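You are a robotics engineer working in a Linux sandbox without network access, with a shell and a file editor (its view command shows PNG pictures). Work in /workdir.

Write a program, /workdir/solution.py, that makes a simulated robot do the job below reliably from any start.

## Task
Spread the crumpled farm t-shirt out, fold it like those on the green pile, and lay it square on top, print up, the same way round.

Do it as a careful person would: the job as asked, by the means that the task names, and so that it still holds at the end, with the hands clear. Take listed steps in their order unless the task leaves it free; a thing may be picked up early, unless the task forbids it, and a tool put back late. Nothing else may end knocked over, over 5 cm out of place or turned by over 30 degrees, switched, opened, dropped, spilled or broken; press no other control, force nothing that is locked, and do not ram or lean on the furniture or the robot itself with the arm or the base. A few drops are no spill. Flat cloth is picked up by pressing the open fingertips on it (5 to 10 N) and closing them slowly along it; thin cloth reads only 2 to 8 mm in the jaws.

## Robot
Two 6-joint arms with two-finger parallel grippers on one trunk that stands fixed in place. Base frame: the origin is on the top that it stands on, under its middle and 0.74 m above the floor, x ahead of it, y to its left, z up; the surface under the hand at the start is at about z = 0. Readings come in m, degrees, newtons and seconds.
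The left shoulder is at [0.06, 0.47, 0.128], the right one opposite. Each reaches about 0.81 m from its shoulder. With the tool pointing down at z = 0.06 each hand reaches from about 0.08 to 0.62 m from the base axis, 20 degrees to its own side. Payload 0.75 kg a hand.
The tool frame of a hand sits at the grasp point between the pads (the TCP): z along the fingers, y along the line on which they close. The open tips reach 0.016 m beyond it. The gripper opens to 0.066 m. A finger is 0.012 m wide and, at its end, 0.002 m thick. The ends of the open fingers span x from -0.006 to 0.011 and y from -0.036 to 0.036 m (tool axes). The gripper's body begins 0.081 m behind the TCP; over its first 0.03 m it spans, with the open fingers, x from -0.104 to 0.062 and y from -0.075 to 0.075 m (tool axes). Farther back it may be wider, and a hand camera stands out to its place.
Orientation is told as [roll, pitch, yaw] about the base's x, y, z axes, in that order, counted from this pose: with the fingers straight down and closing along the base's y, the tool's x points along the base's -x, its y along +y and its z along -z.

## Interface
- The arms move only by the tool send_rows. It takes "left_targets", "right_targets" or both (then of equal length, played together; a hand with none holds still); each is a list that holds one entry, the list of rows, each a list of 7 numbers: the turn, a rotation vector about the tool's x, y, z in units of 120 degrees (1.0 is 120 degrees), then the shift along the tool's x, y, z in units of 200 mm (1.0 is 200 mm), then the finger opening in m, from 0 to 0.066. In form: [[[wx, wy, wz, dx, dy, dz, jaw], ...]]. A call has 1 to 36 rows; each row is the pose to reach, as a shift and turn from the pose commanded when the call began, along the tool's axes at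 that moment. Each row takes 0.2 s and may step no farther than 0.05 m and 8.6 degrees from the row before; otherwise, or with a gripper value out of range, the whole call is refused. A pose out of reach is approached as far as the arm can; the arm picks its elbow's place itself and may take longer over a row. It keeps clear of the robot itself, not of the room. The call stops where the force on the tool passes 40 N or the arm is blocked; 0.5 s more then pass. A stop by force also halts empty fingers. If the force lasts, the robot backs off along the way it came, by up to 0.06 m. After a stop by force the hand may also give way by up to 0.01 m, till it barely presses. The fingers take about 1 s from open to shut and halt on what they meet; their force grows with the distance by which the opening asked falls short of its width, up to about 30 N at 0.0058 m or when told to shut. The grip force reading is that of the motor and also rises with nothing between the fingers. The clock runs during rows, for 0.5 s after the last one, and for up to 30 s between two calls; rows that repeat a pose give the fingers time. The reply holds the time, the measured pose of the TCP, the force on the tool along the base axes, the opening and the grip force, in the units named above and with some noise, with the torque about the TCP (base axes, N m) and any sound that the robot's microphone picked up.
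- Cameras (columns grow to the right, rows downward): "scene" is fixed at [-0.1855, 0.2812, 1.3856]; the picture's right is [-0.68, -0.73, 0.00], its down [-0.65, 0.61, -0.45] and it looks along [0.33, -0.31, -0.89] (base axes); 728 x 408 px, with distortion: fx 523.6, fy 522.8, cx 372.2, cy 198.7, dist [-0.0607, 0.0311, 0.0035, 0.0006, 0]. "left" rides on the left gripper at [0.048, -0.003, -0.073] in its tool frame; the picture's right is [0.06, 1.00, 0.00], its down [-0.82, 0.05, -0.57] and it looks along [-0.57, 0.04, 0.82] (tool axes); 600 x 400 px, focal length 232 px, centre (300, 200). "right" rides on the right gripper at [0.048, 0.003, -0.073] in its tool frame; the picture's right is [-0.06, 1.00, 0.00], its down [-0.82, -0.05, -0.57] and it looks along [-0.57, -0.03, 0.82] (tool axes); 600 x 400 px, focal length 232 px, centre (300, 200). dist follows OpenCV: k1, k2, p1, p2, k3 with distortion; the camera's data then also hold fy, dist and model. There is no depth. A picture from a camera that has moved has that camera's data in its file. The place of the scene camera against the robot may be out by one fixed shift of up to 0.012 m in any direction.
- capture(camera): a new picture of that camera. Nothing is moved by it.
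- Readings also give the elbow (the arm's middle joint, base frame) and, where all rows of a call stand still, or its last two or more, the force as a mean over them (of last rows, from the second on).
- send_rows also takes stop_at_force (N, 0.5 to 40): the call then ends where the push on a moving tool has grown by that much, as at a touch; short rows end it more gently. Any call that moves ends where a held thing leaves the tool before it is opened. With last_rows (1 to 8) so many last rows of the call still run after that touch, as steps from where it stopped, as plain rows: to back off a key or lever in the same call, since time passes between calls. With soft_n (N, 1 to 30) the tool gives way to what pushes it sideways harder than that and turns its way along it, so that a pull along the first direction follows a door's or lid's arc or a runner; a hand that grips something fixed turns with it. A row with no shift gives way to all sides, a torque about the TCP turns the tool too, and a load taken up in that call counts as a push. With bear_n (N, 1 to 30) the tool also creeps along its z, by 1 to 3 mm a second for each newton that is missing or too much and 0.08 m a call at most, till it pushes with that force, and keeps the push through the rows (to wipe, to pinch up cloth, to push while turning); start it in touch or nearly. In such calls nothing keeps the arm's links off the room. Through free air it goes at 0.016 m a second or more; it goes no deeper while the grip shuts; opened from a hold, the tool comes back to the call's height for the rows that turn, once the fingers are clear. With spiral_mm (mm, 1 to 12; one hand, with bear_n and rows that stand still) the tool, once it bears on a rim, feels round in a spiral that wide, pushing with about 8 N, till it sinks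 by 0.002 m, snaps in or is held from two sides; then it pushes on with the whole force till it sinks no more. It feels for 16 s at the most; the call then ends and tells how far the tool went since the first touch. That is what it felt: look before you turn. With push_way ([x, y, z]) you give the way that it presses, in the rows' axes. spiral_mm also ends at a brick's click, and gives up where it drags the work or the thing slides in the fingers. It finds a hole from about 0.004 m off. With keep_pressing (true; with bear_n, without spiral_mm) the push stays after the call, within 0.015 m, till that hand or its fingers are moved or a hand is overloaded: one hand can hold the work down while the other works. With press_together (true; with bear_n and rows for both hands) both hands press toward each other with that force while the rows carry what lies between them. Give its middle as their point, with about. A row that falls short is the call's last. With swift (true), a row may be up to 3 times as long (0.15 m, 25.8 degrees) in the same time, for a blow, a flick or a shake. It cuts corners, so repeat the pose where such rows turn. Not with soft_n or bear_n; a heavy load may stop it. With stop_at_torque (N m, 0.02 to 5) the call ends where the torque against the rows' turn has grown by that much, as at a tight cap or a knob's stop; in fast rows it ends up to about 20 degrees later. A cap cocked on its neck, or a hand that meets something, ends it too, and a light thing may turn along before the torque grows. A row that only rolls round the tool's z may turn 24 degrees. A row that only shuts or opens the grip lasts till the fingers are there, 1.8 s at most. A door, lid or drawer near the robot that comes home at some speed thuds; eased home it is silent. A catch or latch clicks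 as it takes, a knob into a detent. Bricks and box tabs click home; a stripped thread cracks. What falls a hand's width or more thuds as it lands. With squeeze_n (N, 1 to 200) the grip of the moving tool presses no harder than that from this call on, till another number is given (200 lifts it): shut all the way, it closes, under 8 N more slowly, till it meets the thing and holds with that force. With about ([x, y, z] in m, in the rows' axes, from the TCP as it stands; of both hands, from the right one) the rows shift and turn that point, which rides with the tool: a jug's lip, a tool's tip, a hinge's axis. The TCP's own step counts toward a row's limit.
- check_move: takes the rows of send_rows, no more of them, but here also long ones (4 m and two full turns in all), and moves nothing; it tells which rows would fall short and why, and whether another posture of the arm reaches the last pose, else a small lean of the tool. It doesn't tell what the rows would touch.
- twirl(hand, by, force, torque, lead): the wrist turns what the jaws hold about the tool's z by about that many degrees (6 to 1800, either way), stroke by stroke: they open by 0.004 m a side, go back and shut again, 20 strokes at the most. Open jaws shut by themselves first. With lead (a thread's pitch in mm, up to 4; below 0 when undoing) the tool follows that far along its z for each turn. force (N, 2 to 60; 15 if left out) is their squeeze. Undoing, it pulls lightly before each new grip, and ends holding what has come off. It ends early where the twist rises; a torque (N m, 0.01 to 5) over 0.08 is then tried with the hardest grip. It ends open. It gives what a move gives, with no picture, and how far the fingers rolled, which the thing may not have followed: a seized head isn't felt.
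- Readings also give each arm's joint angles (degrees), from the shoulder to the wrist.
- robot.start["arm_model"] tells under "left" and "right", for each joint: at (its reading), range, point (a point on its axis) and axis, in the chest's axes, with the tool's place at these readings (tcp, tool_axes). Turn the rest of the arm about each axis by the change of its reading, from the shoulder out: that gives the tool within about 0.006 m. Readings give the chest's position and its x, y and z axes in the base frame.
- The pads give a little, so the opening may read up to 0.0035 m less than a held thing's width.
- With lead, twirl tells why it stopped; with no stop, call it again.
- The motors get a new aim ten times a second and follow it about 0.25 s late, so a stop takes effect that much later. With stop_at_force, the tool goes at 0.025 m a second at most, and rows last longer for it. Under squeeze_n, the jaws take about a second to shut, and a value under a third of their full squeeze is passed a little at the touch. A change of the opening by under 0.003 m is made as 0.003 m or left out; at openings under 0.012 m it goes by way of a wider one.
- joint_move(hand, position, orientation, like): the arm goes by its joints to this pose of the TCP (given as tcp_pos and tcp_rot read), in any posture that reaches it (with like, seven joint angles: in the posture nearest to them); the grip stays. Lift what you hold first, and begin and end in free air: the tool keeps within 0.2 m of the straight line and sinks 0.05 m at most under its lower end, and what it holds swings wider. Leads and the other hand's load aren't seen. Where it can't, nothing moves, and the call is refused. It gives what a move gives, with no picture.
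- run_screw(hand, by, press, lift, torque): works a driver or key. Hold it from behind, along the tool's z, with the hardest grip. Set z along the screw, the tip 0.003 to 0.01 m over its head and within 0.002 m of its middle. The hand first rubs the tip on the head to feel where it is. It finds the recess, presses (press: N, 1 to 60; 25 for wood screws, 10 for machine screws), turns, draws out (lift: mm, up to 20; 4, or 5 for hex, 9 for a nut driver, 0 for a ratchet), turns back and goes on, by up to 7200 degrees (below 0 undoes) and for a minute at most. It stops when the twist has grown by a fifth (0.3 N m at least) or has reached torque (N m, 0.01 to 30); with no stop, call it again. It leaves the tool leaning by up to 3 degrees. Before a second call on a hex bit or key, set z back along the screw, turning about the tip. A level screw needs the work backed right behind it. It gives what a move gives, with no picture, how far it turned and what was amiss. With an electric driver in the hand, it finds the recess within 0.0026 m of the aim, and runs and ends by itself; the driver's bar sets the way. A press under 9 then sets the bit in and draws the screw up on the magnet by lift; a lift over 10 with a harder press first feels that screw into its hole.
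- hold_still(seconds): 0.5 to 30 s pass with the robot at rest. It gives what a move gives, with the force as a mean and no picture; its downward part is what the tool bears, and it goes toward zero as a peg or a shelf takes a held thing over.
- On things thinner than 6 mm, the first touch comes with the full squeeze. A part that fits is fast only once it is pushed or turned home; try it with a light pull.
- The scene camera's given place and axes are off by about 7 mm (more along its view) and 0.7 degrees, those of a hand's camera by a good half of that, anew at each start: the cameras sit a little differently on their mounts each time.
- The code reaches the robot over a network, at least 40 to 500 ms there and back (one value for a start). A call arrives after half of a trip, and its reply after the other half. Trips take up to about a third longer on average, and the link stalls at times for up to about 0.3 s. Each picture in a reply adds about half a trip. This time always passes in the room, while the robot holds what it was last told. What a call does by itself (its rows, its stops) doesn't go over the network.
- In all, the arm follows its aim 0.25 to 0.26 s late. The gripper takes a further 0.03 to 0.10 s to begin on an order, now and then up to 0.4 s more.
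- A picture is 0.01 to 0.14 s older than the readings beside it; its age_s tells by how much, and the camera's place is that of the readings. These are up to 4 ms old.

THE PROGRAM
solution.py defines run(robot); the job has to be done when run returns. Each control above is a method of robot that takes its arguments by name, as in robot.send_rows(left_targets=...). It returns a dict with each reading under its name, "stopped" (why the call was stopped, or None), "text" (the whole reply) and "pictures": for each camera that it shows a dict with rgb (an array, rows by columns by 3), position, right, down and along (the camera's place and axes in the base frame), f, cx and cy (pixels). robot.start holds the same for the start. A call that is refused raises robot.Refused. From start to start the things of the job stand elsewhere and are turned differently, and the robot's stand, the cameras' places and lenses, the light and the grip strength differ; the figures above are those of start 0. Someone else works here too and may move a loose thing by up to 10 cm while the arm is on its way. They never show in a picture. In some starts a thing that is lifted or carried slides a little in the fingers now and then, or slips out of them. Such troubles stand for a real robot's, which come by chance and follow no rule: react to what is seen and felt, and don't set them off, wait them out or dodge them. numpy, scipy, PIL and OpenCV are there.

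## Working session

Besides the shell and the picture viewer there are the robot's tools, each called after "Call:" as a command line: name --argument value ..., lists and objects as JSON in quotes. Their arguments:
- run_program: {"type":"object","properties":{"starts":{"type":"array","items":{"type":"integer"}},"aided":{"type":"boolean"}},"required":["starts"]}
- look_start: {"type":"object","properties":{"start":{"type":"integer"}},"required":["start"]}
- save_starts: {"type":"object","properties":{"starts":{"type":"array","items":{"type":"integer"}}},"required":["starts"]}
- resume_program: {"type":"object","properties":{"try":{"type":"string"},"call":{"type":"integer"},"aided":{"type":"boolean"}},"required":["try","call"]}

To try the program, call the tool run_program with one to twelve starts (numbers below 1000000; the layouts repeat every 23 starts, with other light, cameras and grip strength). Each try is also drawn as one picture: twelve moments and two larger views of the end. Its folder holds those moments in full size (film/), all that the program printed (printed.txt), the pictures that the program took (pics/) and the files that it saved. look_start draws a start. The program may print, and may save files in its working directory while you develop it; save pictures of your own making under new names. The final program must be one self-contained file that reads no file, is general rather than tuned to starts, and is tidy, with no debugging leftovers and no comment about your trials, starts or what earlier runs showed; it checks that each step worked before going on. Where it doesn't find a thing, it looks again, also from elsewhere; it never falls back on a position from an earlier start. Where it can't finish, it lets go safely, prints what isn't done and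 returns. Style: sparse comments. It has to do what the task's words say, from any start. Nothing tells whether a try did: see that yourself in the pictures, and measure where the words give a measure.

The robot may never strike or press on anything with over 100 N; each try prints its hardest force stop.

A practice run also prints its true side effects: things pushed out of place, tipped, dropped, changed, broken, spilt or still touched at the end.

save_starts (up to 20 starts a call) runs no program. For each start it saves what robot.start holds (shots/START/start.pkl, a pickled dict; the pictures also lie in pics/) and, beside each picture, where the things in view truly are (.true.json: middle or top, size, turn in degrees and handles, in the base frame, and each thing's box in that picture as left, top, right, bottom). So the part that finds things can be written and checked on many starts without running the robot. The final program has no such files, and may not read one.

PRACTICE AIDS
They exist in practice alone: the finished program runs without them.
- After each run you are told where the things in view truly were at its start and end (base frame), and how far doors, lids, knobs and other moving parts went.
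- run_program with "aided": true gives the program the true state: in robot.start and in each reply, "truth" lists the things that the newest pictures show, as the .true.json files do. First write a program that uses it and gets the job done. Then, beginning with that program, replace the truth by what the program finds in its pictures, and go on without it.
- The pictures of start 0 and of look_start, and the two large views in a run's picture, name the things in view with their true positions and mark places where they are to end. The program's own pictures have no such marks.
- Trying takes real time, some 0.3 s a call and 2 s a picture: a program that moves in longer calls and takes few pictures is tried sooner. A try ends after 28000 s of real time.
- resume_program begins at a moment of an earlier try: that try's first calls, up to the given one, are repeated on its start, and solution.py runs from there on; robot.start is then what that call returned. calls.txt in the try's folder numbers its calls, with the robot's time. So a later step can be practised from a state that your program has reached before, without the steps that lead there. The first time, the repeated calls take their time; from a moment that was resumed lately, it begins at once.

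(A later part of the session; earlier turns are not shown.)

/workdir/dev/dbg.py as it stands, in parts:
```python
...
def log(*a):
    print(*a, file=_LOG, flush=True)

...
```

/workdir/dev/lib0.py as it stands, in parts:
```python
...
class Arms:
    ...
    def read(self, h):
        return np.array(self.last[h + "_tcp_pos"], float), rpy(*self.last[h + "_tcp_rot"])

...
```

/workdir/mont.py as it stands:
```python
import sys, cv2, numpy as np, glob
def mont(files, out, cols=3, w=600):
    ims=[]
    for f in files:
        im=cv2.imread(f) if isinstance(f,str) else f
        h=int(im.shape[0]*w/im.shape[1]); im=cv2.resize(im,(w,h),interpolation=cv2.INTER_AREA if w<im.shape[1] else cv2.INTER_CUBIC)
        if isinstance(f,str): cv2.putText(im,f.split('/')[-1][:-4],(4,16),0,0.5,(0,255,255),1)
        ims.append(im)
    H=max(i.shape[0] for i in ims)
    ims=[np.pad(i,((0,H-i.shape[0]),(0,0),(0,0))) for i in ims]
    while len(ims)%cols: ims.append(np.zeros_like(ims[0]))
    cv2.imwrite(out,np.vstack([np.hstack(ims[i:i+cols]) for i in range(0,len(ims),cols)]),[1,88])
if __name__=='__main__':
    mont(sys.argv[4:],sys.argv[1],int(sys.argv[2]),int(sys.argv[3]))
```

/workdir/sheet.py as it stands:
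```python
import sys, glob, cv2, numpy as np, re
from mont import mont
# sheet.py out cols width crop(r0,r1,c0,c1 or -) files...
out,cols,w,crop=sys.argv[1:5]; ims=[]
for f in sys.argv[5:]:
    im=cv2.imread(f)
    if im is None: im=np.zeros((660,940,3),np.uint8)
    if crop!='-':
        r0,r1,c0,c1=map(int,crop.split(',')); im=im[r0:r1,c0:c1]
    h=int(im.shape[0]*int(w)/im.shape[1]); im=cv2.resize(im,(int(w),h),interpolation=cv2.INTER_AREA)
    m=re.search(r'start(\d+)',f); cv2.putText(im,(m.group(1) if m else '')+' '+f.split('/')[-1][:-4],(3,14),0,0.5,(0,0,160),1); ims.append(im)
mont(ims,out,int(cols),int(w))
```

View /workdir/v/a.jpg

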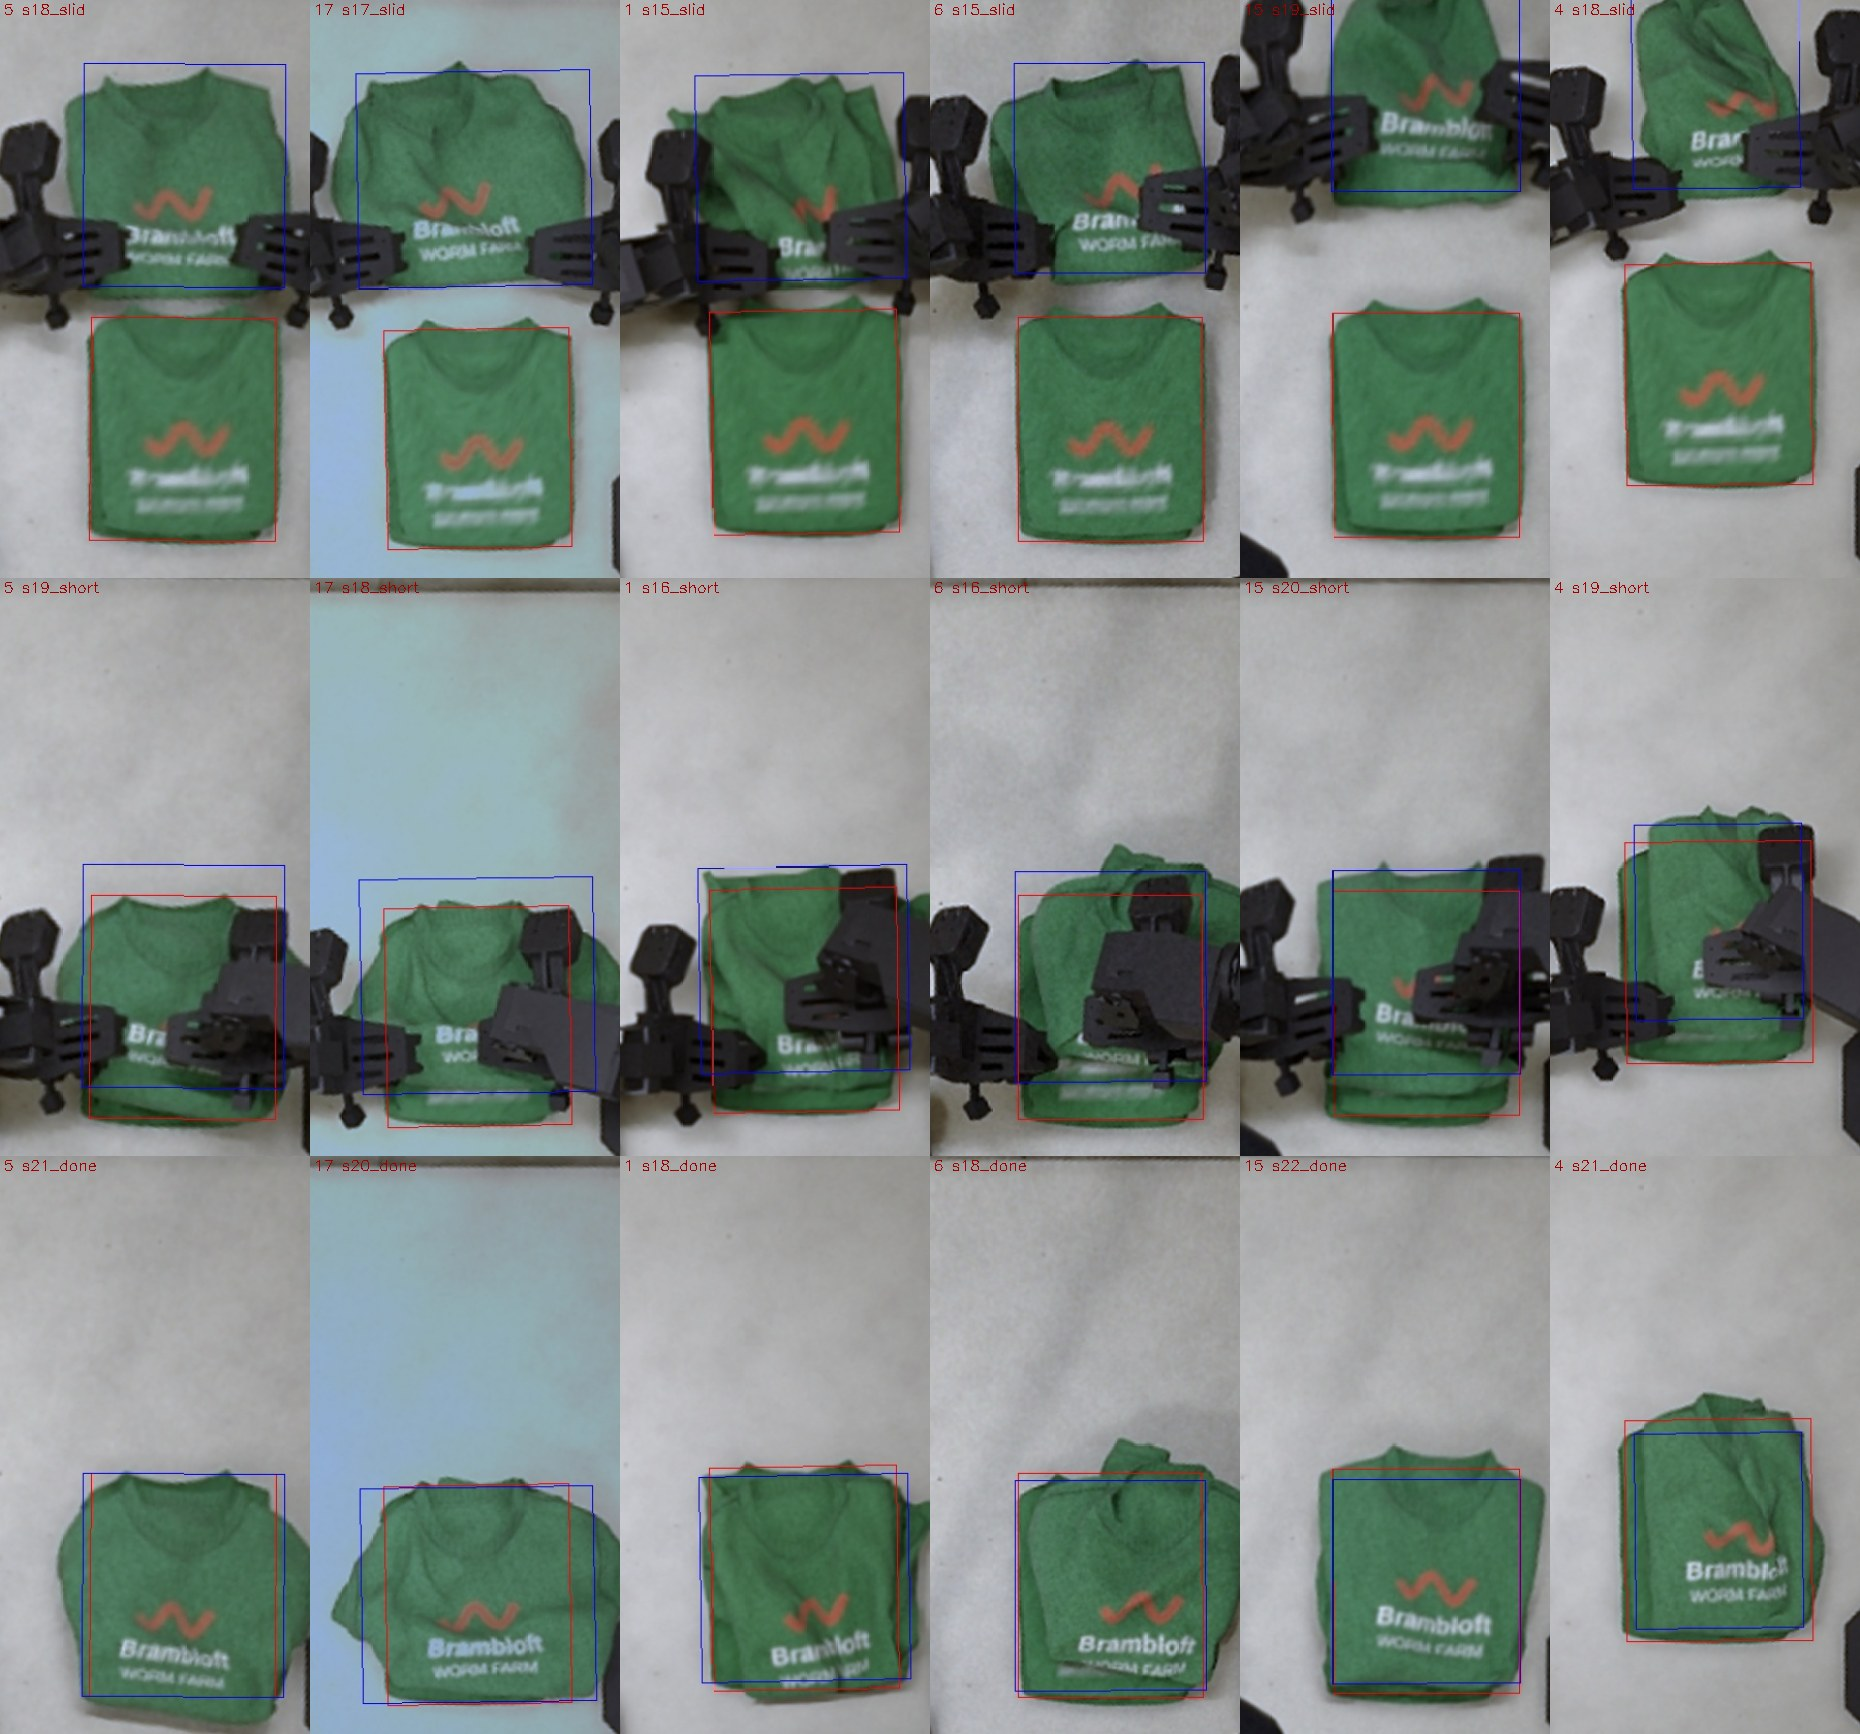

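```bash
cd /workdir && ls runs/014_start15/film runs/014_start15/*.jpg | tr '\n' ' '; python3 - <<'EOF'
import cv2
im=cv2.imread('runs/014_start15/film.png'); print(im.shape)
EOF
python3 sheet.py v/a.jpg 6 310 40,640,260,640 runs/014_start15/s1[4-8]*.jpg runs/014_start4/s1[3-7]*.jpg  runs/014_start9/s15*.jpg runs/014_start2/s15*.jpg
```

```text
runs/014_start15/s01_heap.jpg runs/014_start15/s02_line.jpg runs/014_start15/s03_laid.jpg runs/014_start15/s04_laid.jpg runs/014_start15/s05_flat.jpg runs/014_start15/s06_held.jpg runs/014_start15/s07_fold.jpg runs/014_start15/s08_fold.jpg runs/014_start15/s09_held.jpg runs/014_start15/s10_held.jpg runs/014_start15/s11_fold.jpg runs/014_start15/s12_fold.jpg runs/014_start15/s13_fold.jpg runs/014_start15/s14_strip.jpg runs/014_start15/s15_over.jpg runs/014_start15/s16_back.jpg runs/014_start15/s17_over.jpg runs/014_start15/s18_packet.jpg runs/014_start15/s19_slid.jpg runs/014_start15/s20_short.jpg runs/014_start15/s21_there.jpg runs/014_start15/s22_done.jpg  runs/014_start15/film: 00_0s.png 01_26s.png 02_46s.png 03_79s.png 04_100s.png 05_139s.png 06_166s.png 07_196s.png 08_220s.png 09_262s.png 10_286s.png 11_295s.png (1000, 1280, 3)
```

View /workdir/runs/014_start15/film.png

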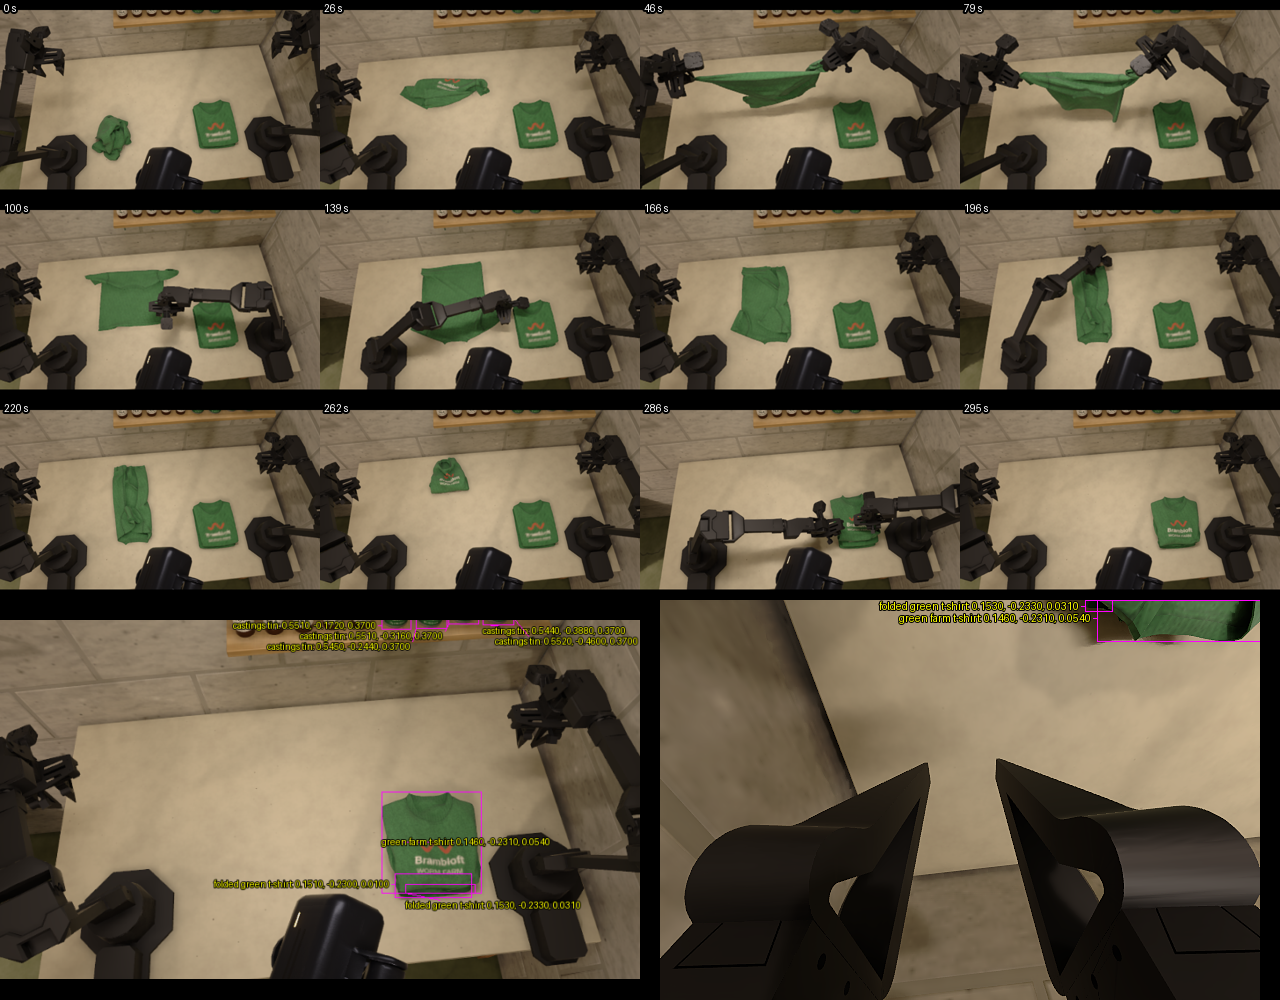

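View /workdir/v/a.jpg

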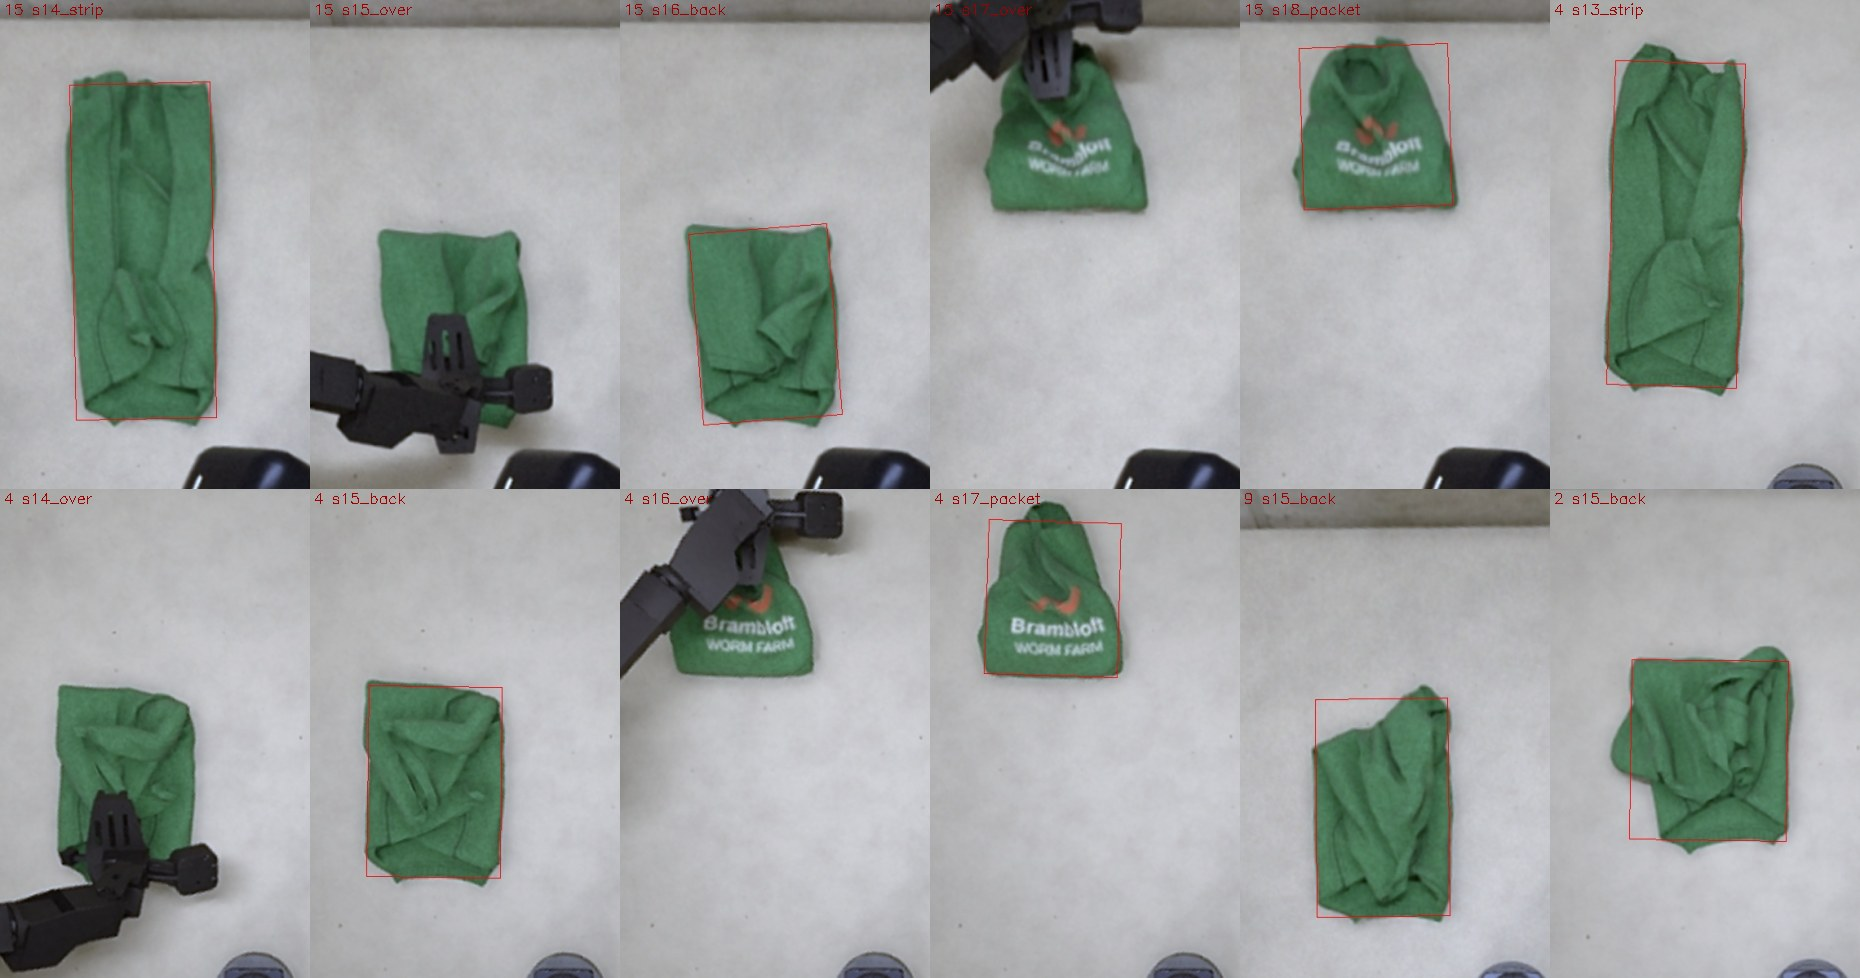

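```bash
cd /workdir && F=""; for s in 0 2 9 17 10 6 5 1 3 13 4 15; do d=runs/014_start$s; f=$(ls $d/s*_laid.jpg 2>/dev/null| tail -1); F="$F ${f:-none}"; f=$(ls $d/s*_flat.jpg 2>/dev/null| tail -1); F="$F ${f:-none}"; done; python3 sheet.py v/a.jpg 6 310 40,640,130,760 $F
```

```text
(no output)
```

View /workdir/v/a.jpg

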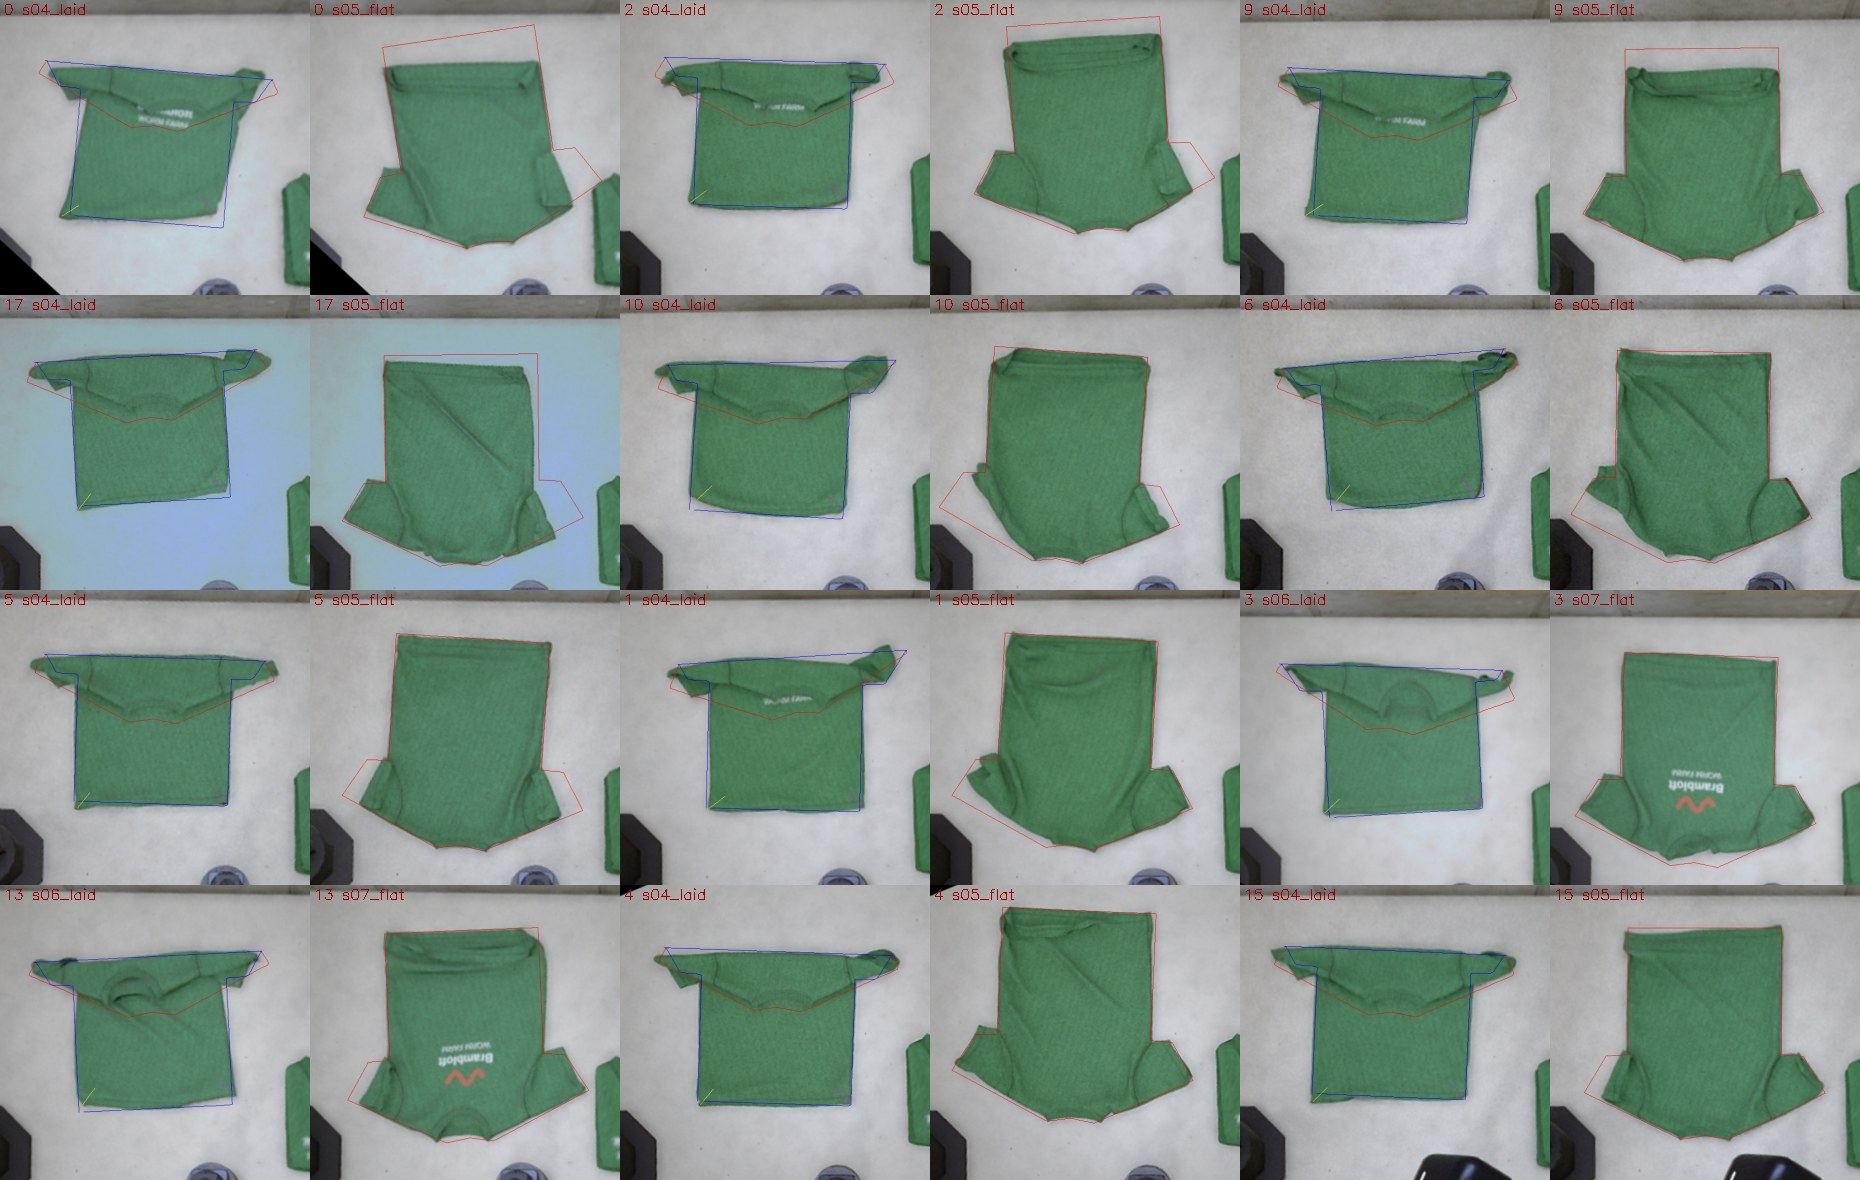

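```bash
cd /workdir && cat > /tmp/flats.py <<'EOF'
import sys,re,ast,glob,numpy as np
for run in sys.argv[1:]:
  for d in sorted(glob.glob(f'/workdir/runs/{run}_start*'),key=lambda d:int(d.split('start')[1])):
    L=open(d+'/log.txt').read().split('\n')
    for i,l in enumerate(L):
        if l.startswith('state') and float(l.split()[1])>0.77:
            j=i
            while ' pic scene ' not in L[j]: j-=1
            t=ast.literal_eval(L[j][L[j].index('('):]); C=np.array(t[0]+[t[1]])
            a=np.radians(float(l.split()[2])); R=np.array([[np.cos(a),np.sin(a)],[-np.sin(a),np.cos(a)]])
            uv=(C[:,:2]-C[4,:2])@R.T+[0.422,0]
            print(d[-11:],l.split()[1],'open',t[2],'neck',C[4,:2],' '.join(f"{nm}({1000*u:.0f},{1000*v:.0f},{1000*z:.0f})" for nm,(u,v),z in zip(['h0','h1','s0','s1'],uv,C[:,2])),t[3])
EOF
python3 /tmp/flats.py 013 014; python3 - <<'EOF'
import re
L=open('/workdir/runs/014_start5/log.txt').read().split('\n'); t0=w0=0; out=[]
for l in L:
    m=re.match(r'#(\d+) send_rows t=([\d.]+) wall=(\d+)',l)
    if m:
        t,w=float(m[2]),int(m[3]); out.append(f"{m[1]}:{t-t0:.1f}/{w-w0}{'B' if 'bear' in l else ''}"); t0,w0=t,w
    elif l[:5] in('state','STRIP','PACKE') or l.startswith(('   sleeve','   hem','   rest')): out.append('\n'+l.split()[0])
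print(' '.join(out))
EOF
```

```text
/013_start0 0.95 open 0.92 neck [0.091 0.14 ] h0(7,-151,16) h1(8,125,20) s0(344,205,9) s1(339,-237,2) 0.031
/013_start1 0.92 open 0.89 neck [0.124 0.116] h0(77,108,30) h1(35,-141,20) s0(342,-241,6) s1(360,152,17) 0.033
/013_start3 0.94 open 0.92 neck [0.1   0.111] h0(13,-162,16) h1(18,143,13) s0(364,212,5) s1(349,-241,4) 0.031
/013_start4 0.95 open 0.93 neck [0.141 0.135] h0(0,-138,13) h1(4,144,12) s0(366,167,24) s1(328,-237,6) 0.028
/013_start5 0.95 open 0.94 neck [0.094 0.15 ] h0(16,-159,13) h1(0,140,9) s0(331,235,8) s1(332,-241,4) 0.02
/013_start6 0.92 open 0.91 neck [0.075 0.143] h0(-4,-154,10) h1(17,141,15) s0(332,144,10) s1(322,-227,12) 0.03
/013_start9 0.9 open 0.87 neck [0.086 0.184] h0(7,-144,9) h1(1,141,9) s0(331,219,3) s1(322,-192,6) 0.04
013_start13 0.96 open 0.95 neck [0.078 0.148] h0(4,-168,2) h1(-4,134,10) s0(329,233,10) s1(338,-234,7) 0.027
013_start15 0.95 open 0.93 neck [0.104 0.152] h0(6,-154,10) h1(12,148,12) s0(335,239,1) s1(329,-238,7) 0.019
013_start17 0.91 open 0.91 neck [0.089 0.153] h0(2,-149,11) h1(22,147,15) s0(346,231,11) s1(305,-214,1) 0.022
/014_start0 0.8 open 0.79 neck [0.128 0.07 ] h0(57,-136,42) h1(132,125,18) s0(365,121,12) s1(321,-227,2) 0.042
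/014_start1 0.93 open 0.9 neck [0.094 0.164] h0(1,-127,7) h1(5,136,15) s0(333,221,8) s1(293,-212,1) 0.03
/014_start2 0.86 open 0.85 neck [0.167 0.098] h0(65,-148,31) h1(73,119,21) s0(365,132,12) s1(338,-245,5) 0.034
/014_start3 0.93 open 0.93 neck [0.11  0.157] h0(23,143,9) h1(19,-158,9) s0(341,-223,22) s1(353,226,16) 0.029
/014_start4 0.96 open 0.92 neck [0.146 0.149] h0(14,-137,10) h1(6,133,10) s0(343,231,10) s1(326,-235,7) 0.024
/014_start5 0.93 open 0.9 neck [0.09  0.147] h0(5,-167,8) h1(-6,138,15) s0(357,158,19) s1(362,-182,18) 0.022
/014_start6 0.9 open 0.88 neck [0.089 0.169] h0(11,-139,22) h1(7,145,5) s0(337,231,3) s1(291,-192,6) 0.03
/014_start9 0.88 open 0.85 neck [0.109 0.138] h0(65,-134,27) h1(86,125,15) s0(342,216,5) s1(333,-237,6) 0.033
014_start10 0.89 open 0.86 neck [0.092 0.19 ] h0(53,-130,22) h1(24,141,10) s0(357,198,14) s1(247,-146,1) 0.035
014_start13 0.94 open 0.9 neck [0.106 0.126] h0(44,136,23) h1(18,-128,8) s0(361,-165,16) s1(343,241,9) 0.024
014_start15 0.95 open 0.92 neck [0.102 0.142] h0(12,-165,12) h1(-2,150,12) s0(329,233,10) s1(354,-181,18) 0.025
014_start17 0.87 open 0.87 neck [0.085 0.146] h0(3,-136,9) h1(41,142,21) s0(383,169,20) s1(333,-225,2) 0.035

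state 3:4.7/9 5:1.8/6 6:6.4/55B 7:5.5/47 8:5.2/45 9:1.6/18 10:1.1/9 11:3.6/5 13:3.7/5 15:1.2/5 16:6.5/69B 17:3.6/38 19:1.4/15 20:2.6/30B 21:2.6/34 22:0.9/9 23:0.8/7 24:0.9/6 25:6.3/49 26:1.2/11 27:1.0/6 28:4.0/9 
state 30:4.9/6 32:1.3/4 33:2.2/17B 34:2.5/21 36:1.3/12 37:6.4/74B 38:3.0/42 39:0.9/9 40:0.8/7 41:6.2/43 42:1.2/12 43:1.0/8 44:4.3/4 
state 46:5.8/5 48:1.3/4 49:3.2/19B 50:5.6/35 52:1.3/10 53:3.2/25B 54:4.5/31 55:2.7/15 56:3.3/26 57:1.8/13 58:0.9/3 59:3.2/3 
state 
sleeve 62:4.5/7 64:1.3/4 65:6.4/46B 66:3.0/20 68:1.9/13 70:2.1/15 71:0.9/5 72:3.8/4 
hem 74:4.7/6 76:1.5/4 77:3.2/20B 78:2.5/17 79:1.8/13 80:0.9/6 81:4.2/6 
sleeve 83:4.0/3 85:1.9/6 86:6.4/37B 87:3.1/21 89:1.9/17 91:2.2/15 92:0.8/6 93:4.3/6 
hem 95:4.0/4 97:1.3/4 98:3.2/18B 99:2.5/13 100:1.9/11 101:0.8/6 102:4.3/5 
STRIP 105:4.3/5 106:2.8/1 108:1.3/4 109:3.7/27B 110:1.0/7 111:3.1/25 113:1.3/13 114:3.6/37B 115:1.5/14 116:1.9/19 118:3.6/31 119:1.0/8 121:2.2/15 122:0.8/4 123:3.4/5 
PACKET 126:4.4/5 128:1.3/3 129:3.6/30B 130:1.1/9 131:2.4/21 133:1.3/12 134:3.6/33B 135:4.5/40 137:5.0/48 139:1.6/29 141:2.4/51 142:1.8/24 143:3.6/3
```

```bash
cd /workdir && for s in 5 17 10 15 1 6 4 3; do echo == $s; grep -E "PROFILE|^   (sleeve|hem|rest)" runs/014_start$s/log.txt | sed 's/   PROFILE//' | cut -c1-110; done; python3 sheet.py v/a.jpg 8 232 40,640,240,660 runs/014_start5/s0[6-9]*.jpg runs/014_start5/s1[0-3]*.jpg runs/014_start4/s0[5-9]*.jpg runs/014_start4/s1[0-2]*.jpg
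```

```text
== 5
   sleeve 1 [0.347 0.198]
 held 1 [0.523 0.119] 176.4  121  143  115   98   81  nan   92
 held 1 [0.522 0.118] 176.2  105  140  103   89   73   91   83
 fold_sleeve 1 [0.523 0.118] 176.2  106  142  105   90   95   93   84
   hem 1 [0.043 0.156]
 fold_hem 1 [0.523 0.117] 176.0   56   85   96   97   99   96   84
   sleeve -1 [ 0.346 -0.206]
 held -1 [0.522 0.117] 176.1  123  138   99   93   91  nan   97
 held -1 [0.522 0.118] 176.2  118  135   90   84   83  nan   81
 fold_sleeve -1 [0.522 0.119] 176.8  120  134   92   88   85   88   86
   hem -1 [ 0.042 -0.157]
 fold_hem -1 [0.523 0.117] 176.5   71   89   91   90   87   89   87
 strip 1 [0.523 0.117] 176.5   58   84   95   96   99   97   86
== 17
   sleeve 1 [0.369 0.188]
 held 1 [0.499 0.143] 180.3   85  141  131  112  101   77  nan
 fold_sleeve 1 [0.498 0.14 ] 179.9   84  141  132  113   99   83   74
   hem 1 [0.05  0.134]
 fold_hem 1 [0.5   0.143] 180.4   58   86   97   98   98   94   90
   sleeve -1 [ 0.328 -0.239]
 held -1 [0.5   0.144] 180.4   80  156  110   80   80   68   71
 fold_sleeve -1 [0.499 0.144] 180.4   81  157  114   81   81   83   84
   hem -1 [ 0.069 -0.167]
 fold_hem -1 [0.5   0.144] 180.6  106  100   90   86   85   85   84
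   rest -1 [ 0.019 -0.11 ]
 fold_rest -1 [0.5   0.145] 180.8  106  102   94   88   87   86   84
 strip 1 [0.5   0.145] 180.8   61   86   97   99   98   93   89
== 10
   sleeve 1 [0.341 0.222]
 held 1 [0.504 0.162] 175.6   99  128  107   95  104  109  113
 held 1 [0.505 0.162] 175.5   73  135   89   73   82   88   93
 fold_sleeve 1 [0.505 0.162] 175.6   72  139   90   74   82   88   93
   hem 1 [0.067 0.148]
 fold_hem 1 [0.506 0.161] 175.5   76   85   74   79   85   89   95
   sleeve -1 [ 0.27 -0.18]
 held -1 [0.505 0.164] 176.2   97  104  105  105  nan  112   97
 held -1 [0.505 0.164] 176.1   86   89   87   87  nan  nan   94
 fold_sleeve -1 [0.505 0.164] 176.3   87   92   90   89   89   95   97
   hem -1 [ 0.002 -0.085]
 fold_hem -1 [0.505 0.164] 176.3   87   92   90   88   89   95   97
 strip 1 [0.505 0.164] 176.3   76   85   74   79   86   89   95
== 15
   sleeve 1 [0.324 0.239]
 held 1 [0.534 0.133] 179.4   83  103   82   63   71   77   76
 fold_sleeve 1 [0.534 0.133] 179.4   82  110   85   66   73   77   76
   hem 1 [0.05  0.141]
 fold_hem 1 [0.534 0.134] 179.5   64   80   78   69   77   77   76
   sleeve -1 [ 0.344 -0.205]
 held -1 [0.533 0.138] 180.3  109  163  136  109  nan   94   92
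 held -1 [0.531 0.139] 180.7   90  165  131   99  nan   85   83
 fold_sleeve -1 [0.532 0.141] 181.2   92  166  136  103   89   88   87
   hem -1 [ 0.05  -0.175]
 fold_hem -1 [0.532 0.14 ] 181.1  111  108   99   92   91   89   87
   rest -1 [ 0.059 -0.111]
 fold_rest -1 [0.532 0.139] 180.8   92  101  102   98   94   90   87
 strip 1 [0.532 0.139] 180.8   69   78   77   69   77   79   76
== 1
   sleeve 1 [0.33  0.234]
 held 1 [0.524 0.139] 176.1   77  141  103   71   70   73   77
 fold_sleeve 1 [0.525 0.141] 176.4   76  144  107   74   72   73   75
   hem 1 [0.066 0.149]
 fold_hem 1 [0.525 0.14 ] 176.3   73   86   73   77   77   76   77
   sleeve -1 [ 0.296 -0.213]
 held -1 [0.525 0.141] 176.4  107  100   87   84   83  nan  nan
 fold_sleeve -1 [0.525 0.14 ] 176.1  109  102   90   86   85   81   74
   hem -1 [-0.005 -0.111]
 fold_hem -1 [0.524 0.139] 176.1   87   98   92   88   86   81   74
 strip 1 [0.524 0.139] 176.1   74   85   72   77   77   76   77
== 6
   sleeve 1 [0.328 0.238]
 held 1 [0.506 0.158] 179.0   84  139   94   70   74   74   75
 fold_sleeve 1 [0.507 0.158] 179.1   83  138   96   71   74   75   74
   hem 1 [0.06  0.156]
 fold_hem 1 [0.507 0.157] 178.9   62   66   77   80   79   79   77
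   sleeve -1 [ 0.285 -0.212]
 held -1 [0.507 0.158] 179.2  121  130   83   80  nan   86   86
 fold_sleeve -1 [0.507 0.159] 179.9  120  131   83   81   81   83   86
   hem -1 [ 0.038 -0.153]
 fold_hem -1 [0.508 0.159] 179.9   74   71   75   79   81   83   87
 strip 1 [0.508 0.159] 179.9   59   67   78   80   80   80   78
== 4
   sleeve 1 [0.328 0.24 ]
 held 1 [0.567 0.145] 176.8   57  113   85   66   65   71   74
 fold_sleeve 1 [0.567 0.144] 176.5   56  117   89   69   67   72   73
   hem 1 [0.065 0.128]
 fold_hem 1 [0.567 0.143] 176.3   51   67   67   70   74   77   75
   sleeve -1 [ 0.322 -0.235]
 held -1 [0.567 0.145] 176.7  112  104   96   91   90   93   76
 held -1 [0.567 0.145] 176.9  102   96   88   83   81   84   75
 fold_sleeve -1 [0.566 0.144] 176.5  109  103   93   87   85   86   85
   hem -1 [ 0.001 -0.11 ]
 fold_hem -1 [0.567 0.144] 176.5   78   91   93   88   86   87   87
 strip 1 [0.567 0.144] 176.5   52   66   66   69   74   77   75
== 3
   sleeve 1 [0.325 0.237]
 held 1 [0.489 0.143] 178.0   65  117   69   62   69   77   76
 fold_sleeve 1 [0.486 0.141] 177.3   67  112   66   64   70   78   79
   hem 1 [0.075 0.126]
 fold_hem 1 [0.495 0.15 ] 179.5   49   49   59   70   79   84   83
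   sleeve -1 [ 0.321 -0.234]
 held -1 [0.483 0.146] 179.0   91  180  134   95   78   85   90
 fold_sleeve -1 [0.494 0.148] 179.5   72  179  143  105   77   85   91
   hem -1 [ 0.08 -0.16]
 fold_hem -1 [0.494 0.147] 179.3   86  104   83   75   85   91   95
   rest -1 [ 0.044 -0.123]
 fold_rest -1 [0.494 0.144] 178.7   73   95   86   80   89   94   95
 strip 1 [0.494 0.144] 178.7   57   54   56   68   76   83   84
```

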